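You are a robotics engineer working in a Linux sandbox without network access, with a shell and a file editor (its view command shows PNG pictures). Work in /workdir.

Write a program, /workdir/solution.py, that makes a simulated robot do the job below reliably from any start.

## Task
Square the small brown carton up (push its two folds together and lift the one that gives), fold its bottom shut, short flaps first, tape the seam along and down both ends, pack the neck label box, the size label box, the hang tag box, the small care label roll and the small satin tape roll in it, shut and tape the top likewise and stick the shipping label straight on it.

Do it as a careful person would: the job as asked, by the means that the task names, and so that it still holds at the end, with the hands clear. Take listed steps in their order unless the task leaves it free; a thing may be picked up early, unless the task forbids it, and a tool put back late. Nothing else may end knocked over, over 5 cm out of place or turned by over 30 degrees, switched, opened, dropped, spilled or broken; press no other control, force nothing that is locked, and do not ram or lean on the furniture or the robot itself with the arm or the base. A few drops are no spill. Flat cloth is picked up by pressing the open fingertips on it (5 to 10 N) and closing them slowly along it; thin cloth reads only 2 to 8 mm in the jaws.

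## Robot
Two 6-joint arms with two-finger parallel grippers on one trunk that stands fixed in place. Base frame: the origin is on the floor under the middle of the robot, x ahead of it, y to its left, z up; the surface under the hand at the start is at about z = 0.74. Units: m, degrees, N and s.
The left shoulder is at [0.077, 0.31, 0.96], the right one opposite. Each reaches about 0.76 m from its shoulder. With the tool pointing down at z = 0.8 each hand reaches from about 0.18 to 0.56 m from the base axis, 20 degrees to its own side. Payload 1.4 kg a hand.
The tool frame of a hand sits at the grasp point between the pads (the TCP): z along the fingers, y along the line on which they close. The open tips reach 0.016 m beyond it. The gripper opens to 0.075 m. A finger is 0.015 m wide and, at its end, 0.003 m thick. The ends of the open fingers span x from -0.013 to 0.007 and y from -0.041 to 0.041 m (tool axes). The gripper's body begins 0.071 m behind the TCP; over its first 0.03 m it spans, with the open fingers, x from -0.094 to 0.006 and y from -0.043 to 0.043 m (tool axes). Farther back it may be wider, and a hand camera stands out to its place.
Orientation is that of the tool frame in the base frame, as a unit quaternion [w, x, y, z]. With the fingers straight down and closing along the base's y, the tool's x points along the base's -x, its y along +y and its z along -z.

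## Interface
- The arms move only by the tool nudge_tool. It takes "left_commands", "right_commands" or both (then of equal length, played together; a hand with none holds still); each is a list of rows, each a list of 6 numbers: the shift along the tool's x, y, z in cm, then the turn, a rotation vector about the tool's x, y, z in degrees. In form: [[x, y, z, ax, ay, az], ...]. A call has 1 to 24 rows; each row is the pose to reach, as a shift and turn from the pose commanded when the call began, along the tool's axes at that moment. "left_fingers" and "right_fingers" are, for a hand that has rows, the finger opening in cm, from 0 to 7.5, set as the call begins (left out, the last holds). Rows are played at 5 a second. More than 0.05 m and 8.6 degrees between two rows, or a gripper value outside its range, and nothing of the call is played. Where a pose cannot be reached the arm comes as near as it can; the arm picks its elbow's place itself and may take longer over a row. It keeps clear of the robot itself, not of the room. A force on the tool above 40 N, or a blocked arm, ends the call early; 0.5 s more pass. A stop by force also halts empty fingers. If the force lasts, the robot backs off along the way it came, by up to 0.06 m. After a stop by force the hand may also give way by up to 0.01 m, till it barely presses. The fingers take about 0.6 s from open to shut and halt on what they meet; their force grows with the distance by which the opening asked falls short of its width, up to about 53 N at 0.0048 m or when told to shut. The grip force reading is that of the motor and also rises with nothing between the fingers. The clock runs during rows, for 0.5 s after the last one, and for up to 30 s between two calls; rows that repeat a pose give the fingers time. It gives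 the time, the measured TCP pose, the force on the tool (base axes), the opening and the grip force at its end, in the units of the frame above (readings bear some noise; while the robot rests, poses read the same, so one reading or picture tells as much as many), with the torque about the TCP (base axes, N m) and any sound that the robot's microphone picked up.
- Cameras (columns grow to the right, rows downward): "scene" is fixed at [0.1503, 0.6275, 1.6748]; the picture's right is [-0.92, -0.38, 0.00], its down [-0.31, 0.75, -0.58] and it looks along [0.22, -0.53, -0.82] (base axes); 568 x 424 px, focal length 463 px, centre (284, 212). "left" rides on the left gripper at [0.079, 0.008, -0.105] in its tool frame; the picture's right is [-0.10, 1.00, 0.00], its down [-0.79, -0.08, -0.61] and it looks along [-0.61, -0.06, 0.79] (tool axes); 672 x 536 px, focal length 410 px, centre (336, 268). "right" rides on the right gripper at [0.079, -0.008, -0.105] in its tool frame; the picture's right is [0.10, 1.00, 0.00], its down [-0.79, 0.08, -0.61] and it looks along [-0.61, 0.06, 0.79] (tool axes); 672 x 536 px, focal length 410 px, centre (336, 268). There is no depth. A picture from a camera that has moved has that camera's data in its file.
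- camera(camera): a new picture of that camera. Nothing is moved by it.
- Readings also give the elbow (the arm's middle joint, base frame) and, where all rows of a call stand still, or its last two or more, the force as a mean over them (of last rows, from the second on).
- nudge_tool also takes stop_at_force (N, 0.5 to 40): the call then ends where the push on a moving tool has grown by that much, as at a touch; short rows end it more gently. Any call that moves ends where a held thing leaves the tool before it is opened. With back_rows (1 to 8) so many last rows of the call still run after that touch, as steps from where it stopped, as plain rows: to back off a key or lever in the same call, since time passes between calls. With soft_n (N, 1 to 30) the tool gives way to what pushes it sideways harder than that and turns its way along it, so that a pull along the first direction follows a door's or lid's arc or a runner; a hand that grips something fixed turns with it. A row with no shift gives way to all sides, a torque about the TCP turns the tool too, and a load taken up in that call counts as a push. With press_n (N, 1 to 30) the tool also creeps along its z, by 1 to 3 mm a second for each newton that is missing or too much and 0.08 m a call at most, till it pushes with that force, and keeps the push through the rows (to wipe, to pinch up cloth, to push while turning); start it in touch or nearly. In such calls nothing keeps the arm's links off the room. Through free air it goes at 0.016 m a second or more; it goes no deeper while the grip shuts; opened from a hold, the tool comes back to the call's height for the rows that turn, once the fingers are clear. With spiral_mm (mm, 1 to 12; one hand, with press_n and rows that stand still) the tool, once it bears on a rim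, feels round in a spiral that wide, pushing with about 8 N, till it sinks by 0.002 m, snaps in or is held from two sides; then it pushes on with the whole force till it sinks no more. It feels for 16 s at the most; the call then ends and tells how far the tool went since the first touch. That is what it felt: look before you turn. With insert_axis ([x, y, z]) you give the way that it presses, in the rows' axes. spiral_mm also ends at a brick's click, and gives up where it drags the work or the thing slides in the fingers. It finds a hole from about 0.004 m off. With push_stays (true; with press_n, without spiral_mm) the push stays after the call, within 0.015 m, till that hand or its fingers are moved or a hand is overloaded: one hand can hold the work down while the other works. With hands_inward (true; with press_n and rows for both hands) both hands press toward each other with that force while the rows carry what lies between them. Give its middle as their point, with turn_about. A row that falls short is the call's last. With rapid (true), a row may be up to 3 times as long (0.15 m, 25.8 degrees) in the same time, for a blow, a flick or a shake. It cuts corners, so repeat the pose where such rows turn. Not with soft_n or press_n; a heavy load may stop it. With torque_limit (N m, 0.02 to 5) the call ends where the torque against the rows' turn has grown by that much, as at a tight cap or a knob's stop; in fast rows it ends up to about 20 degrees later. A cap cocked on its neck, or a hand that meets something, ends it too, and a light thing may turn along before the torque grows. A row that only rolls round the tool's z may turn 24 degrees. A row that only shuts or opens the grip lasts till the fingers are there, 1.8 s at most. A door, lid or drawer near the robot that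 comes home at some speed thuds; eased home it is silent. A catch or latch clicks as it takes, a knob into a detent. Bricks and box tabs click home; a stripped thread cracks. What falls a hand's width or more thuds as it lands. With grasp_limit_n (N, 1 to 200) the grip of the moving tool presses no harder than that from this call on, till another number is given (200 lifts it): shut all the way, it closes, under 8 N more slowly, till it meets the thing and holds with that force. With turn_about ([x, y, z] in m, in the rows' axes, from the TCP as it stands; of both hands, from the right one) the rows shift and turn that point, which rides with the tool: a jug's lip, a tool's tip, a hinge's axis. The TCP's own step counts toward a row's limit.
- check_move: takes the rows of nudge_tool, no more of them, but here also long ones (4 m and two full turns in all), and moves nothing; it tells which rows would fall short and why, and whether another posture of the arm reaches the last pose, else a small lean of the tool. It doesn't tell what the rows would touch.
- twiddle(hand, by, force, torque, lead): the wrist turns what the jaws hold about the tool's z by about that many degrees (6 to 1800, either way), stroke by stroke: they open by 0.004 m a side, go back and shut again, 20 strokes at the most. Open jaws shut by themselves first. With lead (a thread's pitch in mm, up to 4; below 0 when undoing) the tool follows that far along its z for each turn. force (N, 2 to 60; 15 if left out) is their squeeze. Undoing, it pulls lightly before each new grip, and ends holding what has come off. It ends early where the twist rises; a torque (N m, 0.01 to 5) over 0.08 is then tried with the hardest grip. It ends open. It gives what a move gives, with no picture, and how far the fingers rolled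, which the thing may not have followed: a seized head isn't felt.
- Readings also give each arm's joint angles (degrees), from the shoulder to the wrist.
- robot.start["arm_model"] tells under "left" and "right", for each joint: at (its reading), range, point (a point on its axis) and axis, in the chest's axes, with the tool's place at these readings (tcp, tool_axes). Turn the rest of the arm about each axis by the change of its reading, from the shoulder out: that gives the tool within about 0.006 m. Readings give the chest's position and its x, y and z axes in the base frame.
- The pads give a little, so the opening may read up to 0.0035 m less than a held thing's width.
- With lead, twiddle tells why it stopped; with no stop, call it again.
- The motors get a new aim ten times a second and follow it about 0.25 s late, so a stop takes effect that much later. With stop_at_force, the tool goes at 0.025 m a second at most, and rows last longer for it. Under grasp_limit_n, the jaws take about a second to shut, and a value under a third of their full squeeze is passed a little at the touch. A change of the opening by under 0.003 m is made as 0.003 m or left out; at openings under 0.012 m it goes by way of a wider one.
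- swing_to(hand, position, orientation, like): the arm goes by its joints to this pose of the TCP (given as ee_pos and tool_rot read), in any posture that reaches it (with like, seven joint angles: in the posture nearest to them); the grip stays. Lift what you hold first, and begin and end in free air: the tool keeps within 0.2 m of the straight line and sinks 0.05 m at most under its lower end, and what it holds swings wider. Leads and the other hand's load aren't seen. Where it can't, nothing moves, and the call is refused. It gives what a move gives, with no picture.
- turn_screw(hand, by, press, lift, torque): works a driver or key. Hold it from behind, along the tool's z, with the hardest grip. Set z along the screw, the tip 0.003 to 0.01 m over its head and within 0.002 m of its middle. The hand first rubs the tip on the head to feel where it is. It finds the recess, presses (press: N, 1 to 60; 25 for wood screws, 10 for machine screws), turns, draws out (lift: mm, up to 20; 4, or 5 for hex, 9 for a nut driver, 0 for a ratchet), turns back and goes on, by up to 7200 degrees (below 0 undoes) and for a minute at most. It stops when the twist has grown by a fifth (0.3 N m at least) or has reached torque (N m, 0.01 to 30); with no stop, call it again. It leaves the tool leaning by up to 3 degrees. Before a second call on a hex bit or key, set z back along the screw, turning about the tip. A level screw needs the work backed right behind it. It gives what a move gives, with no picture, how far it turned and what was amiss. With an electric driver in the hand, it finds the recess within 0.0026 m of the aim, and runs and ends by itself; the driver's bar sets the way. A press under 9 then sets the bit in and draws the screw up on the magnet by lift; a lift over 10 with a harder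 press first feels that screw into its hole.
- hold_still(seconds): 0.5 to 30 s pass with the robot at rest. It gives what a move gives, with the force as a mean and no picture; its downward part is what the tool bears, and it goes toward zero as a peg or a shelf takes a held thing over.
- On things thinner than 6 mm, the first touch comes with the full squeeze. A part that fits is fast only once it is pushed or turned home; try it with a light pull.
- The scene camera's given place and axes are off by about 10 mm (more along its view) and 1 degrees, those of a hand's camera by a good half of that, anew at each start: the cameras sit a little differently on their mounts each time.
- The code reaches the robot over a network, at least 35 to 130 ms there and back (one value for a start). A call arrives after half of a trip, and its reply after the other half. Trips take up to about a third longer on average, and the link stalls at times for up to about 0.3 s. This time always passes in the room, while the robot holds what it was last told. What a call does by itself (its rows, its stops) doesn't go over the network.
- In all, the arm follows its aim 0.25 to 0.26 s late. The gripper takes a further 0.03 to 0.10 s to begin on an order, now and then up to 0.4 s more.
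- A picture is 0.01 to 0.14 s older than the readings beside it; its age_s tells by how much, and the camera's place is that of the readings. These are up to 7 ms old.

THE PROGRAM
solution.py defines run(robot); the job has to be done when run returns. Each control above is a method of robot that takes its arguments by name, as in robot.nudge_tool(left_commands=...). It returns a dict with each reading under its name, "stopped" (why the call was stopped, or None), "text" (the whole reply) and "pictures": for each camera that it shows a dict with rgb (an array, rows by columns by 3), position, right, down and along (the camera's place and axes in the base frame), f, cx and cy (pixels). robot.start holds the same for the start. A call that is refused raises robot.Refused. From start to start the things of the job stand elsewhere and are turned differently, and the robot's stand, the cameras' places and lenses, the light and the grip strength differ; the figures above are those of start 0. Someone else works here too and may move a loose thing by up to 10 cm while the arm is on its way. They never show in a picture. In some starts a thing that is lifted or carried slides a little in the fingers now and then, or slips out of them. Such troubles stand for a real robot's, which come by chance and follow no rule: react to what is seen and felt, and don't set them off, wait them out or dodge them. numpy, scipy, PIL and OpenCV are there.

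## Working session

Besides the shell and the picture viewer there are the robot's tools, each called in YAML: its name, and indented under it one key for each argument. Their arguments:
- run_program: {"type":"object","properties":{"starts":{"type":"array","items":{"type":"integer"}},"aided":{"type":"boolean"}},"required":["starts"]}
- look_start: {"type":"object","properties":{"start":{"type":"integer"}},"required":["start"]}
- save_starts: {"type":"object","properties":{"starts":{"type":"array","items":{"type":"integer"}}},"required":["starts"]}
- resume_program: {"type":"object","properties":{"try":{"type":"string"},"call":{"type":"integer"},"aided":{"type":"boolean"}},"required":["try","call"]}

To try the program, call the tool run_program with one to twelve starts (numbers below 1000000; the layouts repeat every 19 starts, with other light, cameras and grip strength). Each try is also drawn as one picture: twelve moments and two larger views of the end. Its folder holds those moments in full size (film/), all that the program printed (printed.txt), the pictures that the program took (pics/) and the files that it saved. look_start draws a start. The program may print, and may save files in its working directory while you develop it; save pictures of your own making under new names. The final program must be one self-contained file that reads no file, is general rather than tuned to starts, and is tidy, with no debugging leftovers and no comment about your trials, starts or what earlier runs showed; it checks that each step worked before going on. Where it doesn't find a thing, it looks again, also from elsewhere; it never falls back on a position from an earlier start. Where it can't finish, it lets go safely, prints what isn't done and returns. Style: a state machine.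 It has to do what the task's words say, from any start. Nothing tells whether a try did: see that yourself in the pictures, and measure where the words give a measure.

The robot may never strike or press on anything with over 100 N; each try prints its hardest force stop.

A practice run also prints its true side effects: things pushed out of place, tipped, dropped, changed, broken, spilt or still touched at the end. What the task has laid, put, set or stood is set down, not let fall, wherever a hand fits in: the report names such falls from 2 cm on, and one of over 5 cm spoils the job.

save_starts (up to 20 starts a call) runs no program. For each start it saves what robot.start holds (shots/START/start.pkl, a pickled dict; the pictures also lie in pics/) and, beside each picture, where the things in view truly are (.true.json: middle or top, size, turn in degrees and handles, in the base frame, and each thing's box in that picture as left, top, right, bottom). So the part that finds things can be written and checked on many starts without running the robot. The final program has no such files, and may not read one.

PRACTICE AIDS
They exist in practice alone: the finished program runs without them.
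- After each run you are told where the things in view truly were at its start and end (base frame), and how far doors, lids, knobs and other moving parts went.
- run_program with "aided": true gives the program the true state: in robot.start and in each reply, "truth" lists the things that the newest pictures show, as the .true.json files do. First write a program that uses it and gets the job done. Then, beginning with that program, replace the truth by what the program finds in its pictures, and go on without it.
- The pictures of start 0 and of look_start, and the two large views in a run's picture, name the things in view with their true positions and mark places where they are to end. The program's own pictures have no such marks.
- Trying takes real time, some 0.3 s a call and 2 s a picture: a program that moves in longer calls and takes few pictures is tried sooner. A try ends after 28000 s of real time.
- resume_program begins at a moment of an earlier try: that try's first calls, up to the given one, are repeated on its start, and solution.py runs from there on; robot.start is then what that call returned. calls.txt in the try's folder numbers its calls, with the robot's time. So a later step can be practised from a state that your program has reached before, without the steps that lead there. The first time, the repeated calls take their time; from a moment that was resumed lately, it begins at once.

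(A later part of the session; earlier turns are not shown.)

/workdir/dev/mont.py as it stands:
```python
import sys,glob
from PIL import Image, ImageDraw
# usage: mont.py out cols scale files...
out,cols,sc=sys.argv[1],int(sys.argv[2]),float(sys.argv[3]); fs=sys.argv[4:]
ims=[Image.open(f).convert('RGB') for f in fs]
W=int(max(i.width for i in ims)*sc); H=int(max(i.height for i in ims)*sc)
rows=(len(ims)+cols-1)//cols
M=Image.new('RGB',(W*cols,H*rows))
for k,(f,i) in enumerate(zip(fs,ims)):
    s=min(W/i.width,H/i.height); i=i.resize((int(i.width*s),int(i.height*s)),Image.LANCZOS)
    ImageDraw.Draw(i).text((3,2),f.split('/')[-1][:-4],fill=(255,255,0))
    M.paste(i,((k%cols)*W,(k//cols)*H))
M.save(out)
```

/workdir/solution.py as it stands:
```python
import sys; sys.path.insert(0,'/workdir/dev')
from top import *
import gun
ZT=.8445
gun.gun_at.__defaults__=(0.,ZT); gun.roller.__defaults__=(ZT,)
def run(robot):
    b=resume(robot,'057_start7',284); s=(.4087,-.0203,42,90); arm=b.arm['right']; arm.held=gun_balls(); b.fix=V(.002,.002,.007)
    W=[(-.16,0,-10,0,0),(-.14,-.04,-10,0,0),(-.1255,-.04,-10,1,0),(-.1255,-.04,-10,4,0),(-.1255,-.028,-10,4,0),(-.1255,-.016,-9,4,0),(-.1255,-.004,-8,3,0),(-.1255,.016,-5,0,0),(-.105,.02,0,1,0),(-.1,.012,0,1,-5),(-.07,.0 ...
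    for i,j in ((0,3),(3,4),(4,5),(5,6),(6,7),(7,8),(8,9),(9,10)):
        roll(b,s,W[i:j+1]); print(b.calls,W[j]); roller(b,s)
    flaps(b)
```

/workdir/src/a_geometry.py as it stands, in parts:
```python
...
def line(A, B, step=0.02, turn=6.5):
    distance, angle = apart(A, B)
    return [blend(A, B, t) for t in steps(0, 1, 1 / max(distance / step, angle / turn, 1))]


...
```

View /workdir/tmp/m.png

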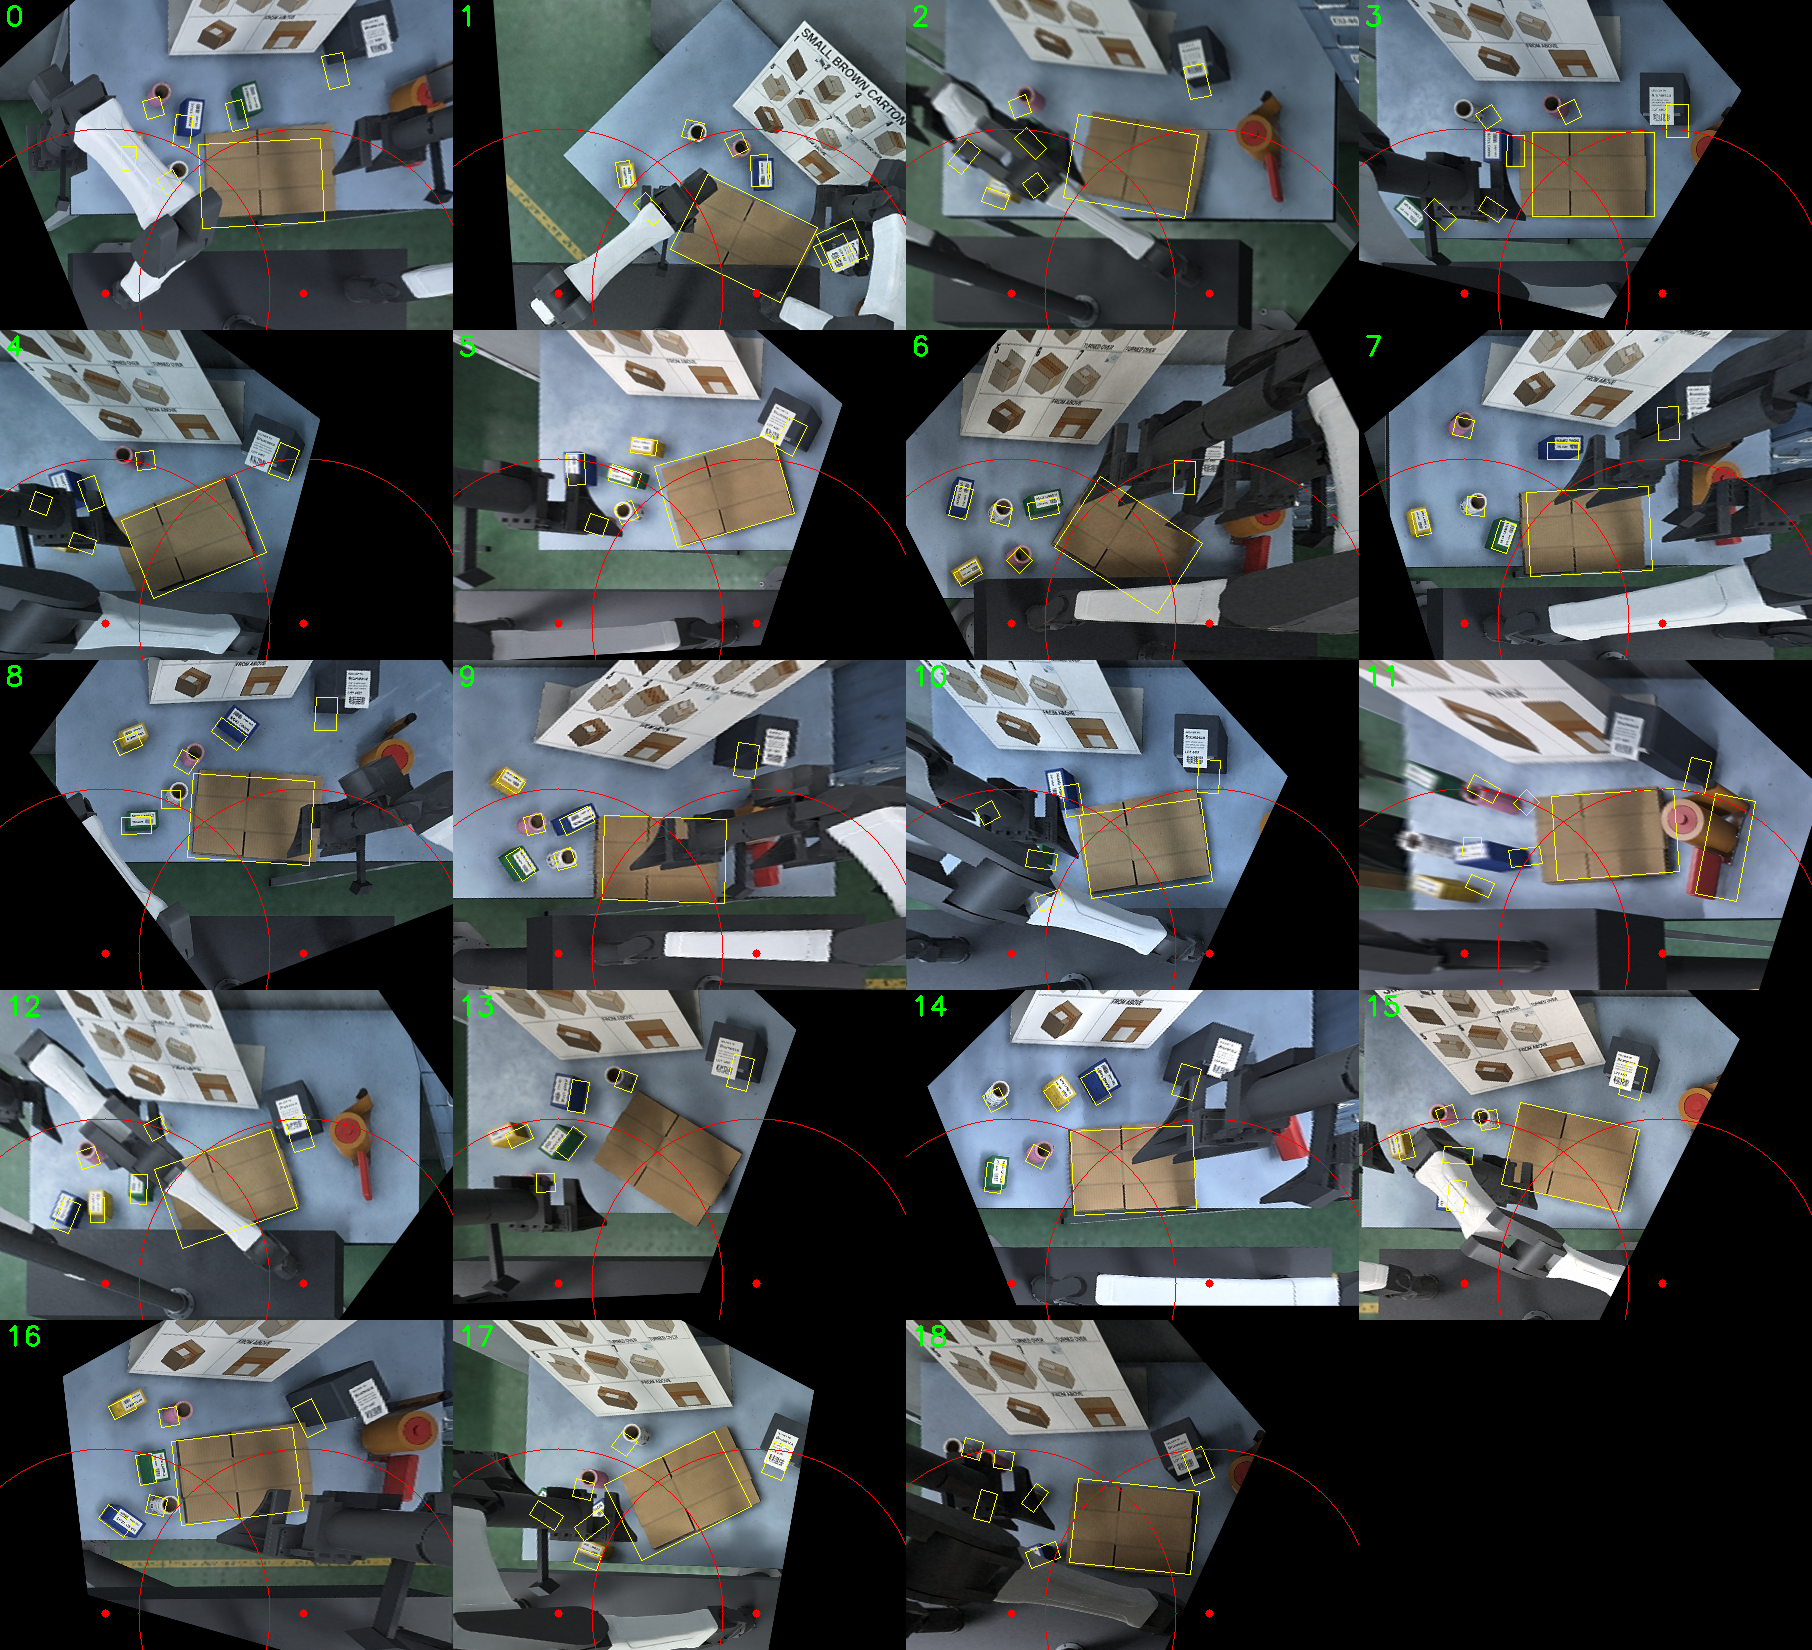

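```bash
cd /workdir; python dev/mont.py tmp/m.png 3 0.75 shots/0/pics/000_left.png shots/4/pics/000_right.png shots/11/pics/000_right.png shots/13/pics/000_left.png shots/16/pics/000_right.png shots/5/pics/000_left.png; ls runs/057_start7/pics runs/058_start7/pics; cat runs/057_start7/calls.txt | tail -3; cat dev/dry.py
```

```text
runs/057_start7/pics:
321_scene.json
321_scene.png
324_scene.json
324_scene.png
332_scene.json
332_scene.png
339_scene.json
339_scene.png
340_right.json
340_right.png
362_left.json
362_left.png
371_right.json
371_right.png

runs/058_start7/pics:
373_right.json
373_right.png
376_right.json
376_right.png
378_right.json
378_right.png
380_right.json
380_right.png
383_right.json
383_right.png
385_right.json
385_right.png
386_left.json
386_left.png
388_right.json
388_right.png
389_left.json
389_left.png
392_right.json
392_right.png
393_left.json
393_left.png
395_left.json
395_left.png
399_right.json
399_right.png
402_right.json
402_right.png
406_left.json
406_left.png
407_scene.json
407_scene.png
305 586.6 s nudge_tool
306 589.4 s nudge_tool
307 589.5 s camera
"""python3 dev/dry.py [RUN CALL] : runs solution.py on an ideal fake robot (truth frozen)."""
import sys,os,runpy; sys.path.insert(0,'/workdir/dev')
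from base0 import *
import json,glob
class Fake:
    class Refused(Exception): pass
    def __init__(s,run=None,call=None):
        s.t=0; s.w={h:.075 for h in SIDES}; s.truth=[]
        if run:
            st=pickle.load(open(f'/workdir/runs/{run}/st/{call}.pkl','rb')); s.T={h:st[h][0] for h in SIDES}; s.truth=list(st['truth'].values()); s.w=dict(st['meas'][4])
        else:
            st=pickle.load(open('/workdir/shots/7/start.pkl','rb')); s.T={h:pose(q2R(st[h+'_tool_rot']),st[h+'_ee_pos']) for h in SIDES}
            for f in glob.glob('/workdir/shots/7/pics/*.true.json'):
                d=json.load(open(f)); s.truth+=d if isinstance(d,list) else d.get('things',d)
        s.start=s.reply()
    def reply(s):
        r=dict(time_s=round(s.t,1),stopped=None,text='',truth=s.truth)
        for h in SIDES:
            r.update({h+'_ee_pos':s.T[h][:3,3],h+'_tool_rot':R2q(s.T[h][:3,:3]),h+'_joint angles':np.insert(ik(h,s.T[h]),2,0),h+'_wrist_force':[0,0,0],h+'_moment':[0,0,0],h+'_grip_width':s.w[h],h+'_grasp_force':0})
        return r
    def nudge_tool(s,**k):
        for h in SIDES:
            if h+'_commands' in k:
                x=k[h+'_commands'][-1]; s.T[h]=s.T[h]@pose(Rot.from_rotvec(rad(x[3:])).as_matrix(),np.array(x[:3])/100); n=len(k[h+'_commands'])
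            if h+'_fingers' in k: s.w[h]=k[h+'_fingers']/100
        s.t+=n*.2+.6; return s.reply()
    def swing_to(s,hand,position,orientation): s.T[hand]=pose(q2R(orientation),position); s.t+=1; return s.reply()
    def hold_still(s,seconds): s.t+=seconds; return s.reply()
    def camera(s,camera): return dict(truth=s.truth,pictures={camera:dict(rgb=np.zeros((536,672,3),'u1'),right=EX,down=EY,along=EZ,position=EZ,f=410)})
os.makedirs('/workdir/tmp/dry',exist_ok=True); os.chdir('/workdir/tmp/dry')
if '-q' in sys.argv: sys.argv.remove('-q'); sys.stdout=open(os.devnull,'w')
R=Fake(*sys.argv[1:3]); runpy.run_path('/workdir/solution.py')['run'](R); print('dry ok, t=',R.t,file=sys.stderr)
```

View /workdir/tmp/m.png

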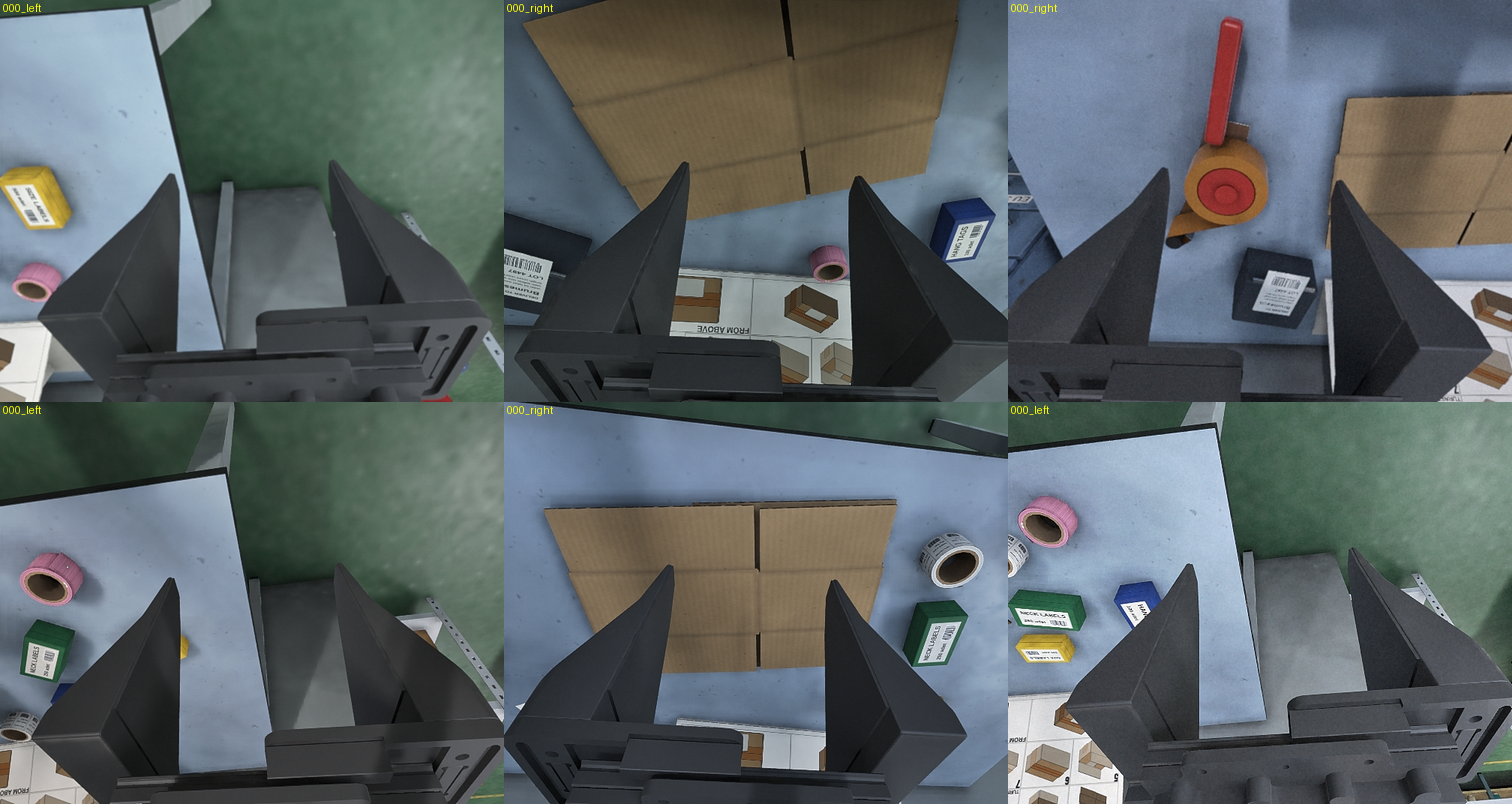

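```bash
cd /workdir; cat > tmp/col.py <<'E'
import sys,glob,cv2,numpy as np
files=sorted(glob.glob('shots/*/pics/000_left.png')+glob.glob('shots/*/pics/000_right.png')+glob.glob('runs/05[1-8]*/pics/*_[lr]*.png'))
H=np.zeros((2,500,700,3)); N=np.zeros((2,500,700))
for f in files:
    im=cv2.GaussianBlur(cv2.imread(f)[:390,:,::-1].astype('f4'),(0,0),1.2); L=np.log(im+8)
    u=L[...,0]-L[...,2]; v=L[...,1]-(L[...,0]+L[...,2])/2; y=L.mean(2)
    g=np.hypot(*[cv2.Sobel(a,cv2.CV_32F,*d) for a in (u,) for d in ((1,0),(0,1))])+np.hypot(*[cv2.Sobel(v,cv2.CV_32F,*d) for d in ((1,0),(0,1))])
    t=(u<-.18)&(u>-.6)&(abs(v)<.12)&(y>4.4)
    if t.mean()<.05: continue
    u0,v0,y0=np.median(u[t]),np.median(v[t]),np.median(y[t]); print('%.2f,%.2f,%.1f'%(u0,v0,y0),end=' ')
    ok=g<.12
    for k,(a,b) in enumerate((((u-u0)*200+250,250-(v-v0)*200),((u-u0)*200+250,150-(y-y0)*170))):
        a=np.clip(a[ok].astype(int),0,699); b=np.clip(b[ok].astype(int),0,499)
        np.add.at(N[k],(b,a),1); np.add.at(H[k],(b,a),im[ok])
out=[]
for k in range(2):
    C=H[k]/np.maximum(N[k],1)[...,None]; w=np.clip(np.log1p(N[k])/3.5,0,1)[...,None]; o=(C*w+255*(1-w))[...,::-1].astype('u1').copy()
    for x in range(50,700,100): cv2.line(o,(x,0),(x,500),(200,200,200),1); cv2.putText(o,'%.1f'%((x-250)/200),(x,12),0,.45,(0,0,0),1)
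    for yy in (range(50,500,50) if k==0 else range(65,500,85)): cv2.line(o,(0,yy),(700,yy),(200,200,200),1); cv2.putText(o,'%.2f'%((250-yy)/200 if k==0 else (150-yy)/170),(0,yy),0,.45,(0,0,0),1)
    out.append(o)
cv2.imwrite('tmp/m.png',np.hstack(out))
E
python tmp/col.py
```

```text
-0.30,-0.00,5.0 -0.30,-0.00,4.8 -0.29,-0.00,4.9 -0.32,-0.01,4.7 -0.29,-0.00,5.0 -0.28,-0.00,5.0 -0.32,0.01,4.7 -0.34,0.01,4.6 -0.28,0.01,4.8 -0.28,0.01,4.9 -0.28,-0.01,5.0 -0.35,0.01,4.8 -0.32,0.01,4.8 -0.25,-0.00,5.0 -0.31,0.01,4.9 -0.29,-0.01,5.0 -0.35,0.01,4.7 -0.35,0.01,4.7 -0.32,0.00,4.9 -0.38,0.01,4.6 -0.32,0.01,4.6 -0.32,0.01,4.6 -0.34,0.01,4.6 -0.32,-0.00,4.7 -0.33,0.01,4.7 -0.33,-0.01,4.7 -0.31,0.02,4.9 -0.30,-0.00,5.0 -0.30,-0.00,5.1 -0.28,0.02,4.8 -0.31,0.02,4.8 -0.30,-0.00,4.9 -0.23,0.01,5.2 -0.31,0.01,5.2 -0.30,0.02,4.9 -0.26,0.02,4.8 -0.46,-0.02,5.0 -0.40,-0.00,4.9 -0.36,-0.02,4.8 -0.30,-0.02,4.9 -0.29,0.03,5.0 -0.31,0.02,5.0 -0.21,-0.01,5.1 -0.25,0.00,5.1 -0.29,-0.00,5.0 -0.34,-0.00,5.2 -0.26,0.01,5.1 -0.31,0.02,5.1 -0.29,-0.00,5.2 -0.32,-0.01,5.0 -0.20,0.01,5.0 -0.31,0.01,5.0 -0.26,0.01,4.7 -0.28,0.02,5.0 -0.27,0.01,4.9 -0.27,-0.01,5.0 -0.37,-0.00,4.8 -0.30,0.02,4.9 -0.29,0.03,4.7 -0.25,0.00,5.2 -0.29,-0.01,5.1 -0.33,0.01,4.7 -0.30,0.00,4.8 -0.30,0.00,5.0 -0.34,0.01,4.9 -0.36,0.01,5.0 -0.27,-0.01,5.0 -0.23,-0.03,4.9 -0.25,-0.01,4.8 
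```

View /workdir/tmp/m.png

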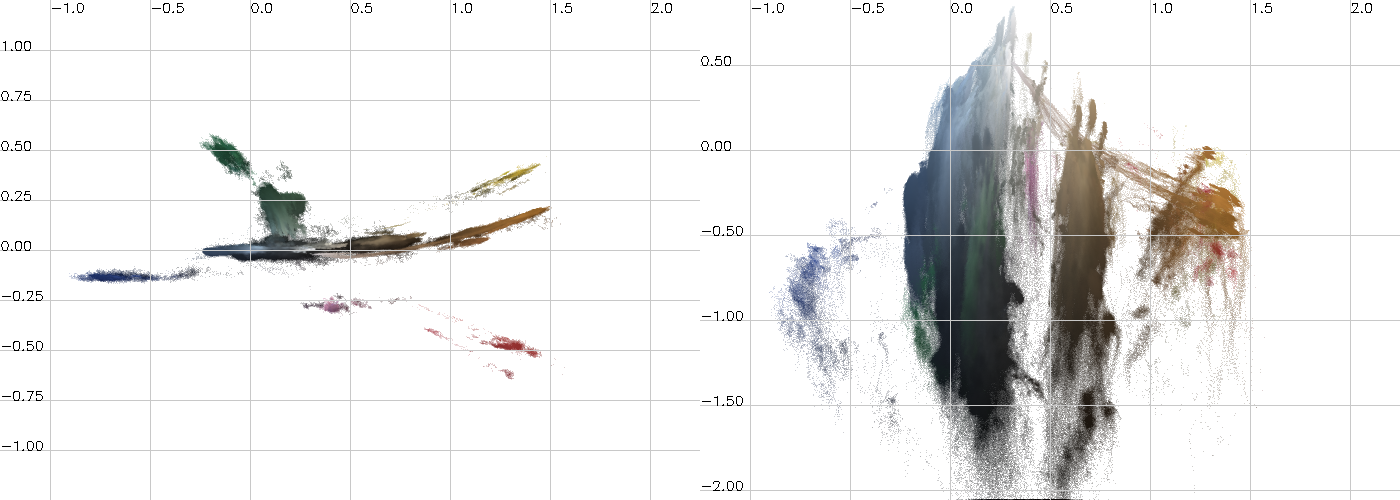

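```bash
cd /workdir; cat dev/calfit3.py; python dev/mont.py tmp/m.png 3 0.75 runs/053_start7/pics/*right.png runs/057_start7/pics/362_left.png runs/058_start7/pics/406_left.png; cat runs/058_start7/printed.txt | tail -30 | cut -c1-600
```

```text
from calfit import *
D=pickle.load(open('/workdir/tmp/calfit2.pkl','rb'))
names=['off','mount','flex','dir','lash','base','flex2']
for run,h,RR in D:
    for r in RR:
        r['F']=inv(fk(h,r['q']))
        cov=np.linalg.inv(r['H'])*4+np.diag(V(.3,.3,.3,.05,.05,.05)**2); r['W']=np.linalg.cholesky(np.linalg.inv(cov)).T
    def cam(r,x):
        dq=x[:6]+x[12:18]*r['G']+x[18:24]*r['dir']+x[24:30]*np.tanh(r['G']/.1)
        B=shift(np.eye(4),V(.35,0,.8))@pert(np.eye(4),x[30:36])@shift(np.eye(4),-V(.35,0,.8))
        return pert(B@fk(h,r['q']+dq)@r['F']@r['T0'],x[6:12])
    print(run,h,len(RR))
    for use in ([0,1],[0,1,2],[0,1,5],[0,1,2,5],[0,1,2,3,5],[0,1,2,3,4,5]):
        sig=np.r_[[3]*6,[5,5,5,.7,.7,.7],[1e-3,.2,.2,1,1,1e-3],[1]*6,[1e-3,1e-3,1e-3,1,1,1e-3],[10,10,10,.5,.5,.5]]
        idx=np.concatenate([np.arange(6)+6*u for u in use])
        def full(y): x=np.zeros(36); x[idx]=y; return x
        def err(r,y):
            E=inv(r['T0'])@cam(r,full(y)); return np.r_[E[:3,3]*1000,deg(rotvec(E[:3,:3]))]-r['x']
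        s=least_squares(lambda y:np.concatenate([r['W']@err(r,y) for r in RR]+[y/sig[idx]]),np.zeros(len(idx)),x_scale=sig[idx],diff_step=None,method='lm')
        print('  chi %.0f'%(2*s.cost),*[f'{names[u]}={v}' for u,v in zip(use,s.x.reshape(-1,6).round(2).tolist())])
# 314 in {'name': 'shipping label', 'centre': [0.667, -0.318, 0.815], 'size': [0.064, 0.1, 0.0], 'yaw': -88.0, 'tilt': 0, 'foot_top_z': [0.814, 0.816]} True {'left': 0.075, 'right': 0.0303}
    [(array([-2.1,  0.2,  0.1]), array([ 2., -0.,  3.]))]
# 316 pinched {'name': 'shipping label', 'centre': [0.671, -0.319, 0.822], 'size': [0.064, 0.1, 0.0], 'yaw': -90.0, 'tilt': 8, 'foot_top_z': [0.815, 0.83]} True {'left': 0.075, 'right': 0.0003}
# 319 pulled {'name': 'shipping label', 'centre': [0.623, -0.322, 0.82], 'size': [0.064, 0.1, 0.0], 'yaw': -91.0, 'tilt': 9, 'foot_top_z': [0.809, 0.83]} True {'left': 0.075, 'right': 0.0003}
# 322 off {'name': 'shipping label', 'centre': [0.57, -0.323, 0.849], 'size': [0.064, 0.1, 0.0], 'yaw': -91.0, 'tilt': 28, 'foot_top_z': [0.823, 0.874]} True {'left': 0.075, 'right': 0.0003}
# 326 above {'name': 'shipping label', 'centre': [0.444, 0.009, 0.893], 'size': [0.064, 0.1, 0.0], 'yaw': 40.0, 'tilt': 37, 'foot_top_z': [0.863, 0.922]} True {'left': 0.0, 'right': 0.0003}
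# 328 down {'name': 'shipping label', 'centre': [0.436, 0.014, 0.86], 'size': [0.064, 0.1, 0.0], 'yaw': 41.0, 'tilt': 17, 'foot_top_z': [0.845, 0.875]} True {'left': 0.0, 'right': 0.0003}
# 332 pressed {'name': 'shipping label', 'centre': [0.438, 0.015, 0.86], 'size': [0.064, 0.1, 0.0], 'yaw': 40.0, 'tilt': 25, 'foot_top_z': [0.845, 0.875]} True {'left': 0.0, 'right': 0.0003}
# 335 left {'name': 'shipping label', 'centre': [0.44, 0.012, 0.848], 'size': [0.064, 0.1, 0.0], 'yaw': 40.0, 'tilt': 7, 'foot_top_z': [0.845, 0.851]} True {'left': 0.0, 'right': 0.0153}
# 340 wiped {'name': 'shipping label', 'centre': [0.483, -0.033, 0.845], 'size': [0.064, 0.1, 0.0], 'yaw': 37.0, 'tilt': 0, 'foot_top_z': [0.845, 0.846]} True {'left': 0.0, 'right': 0.0153}
```

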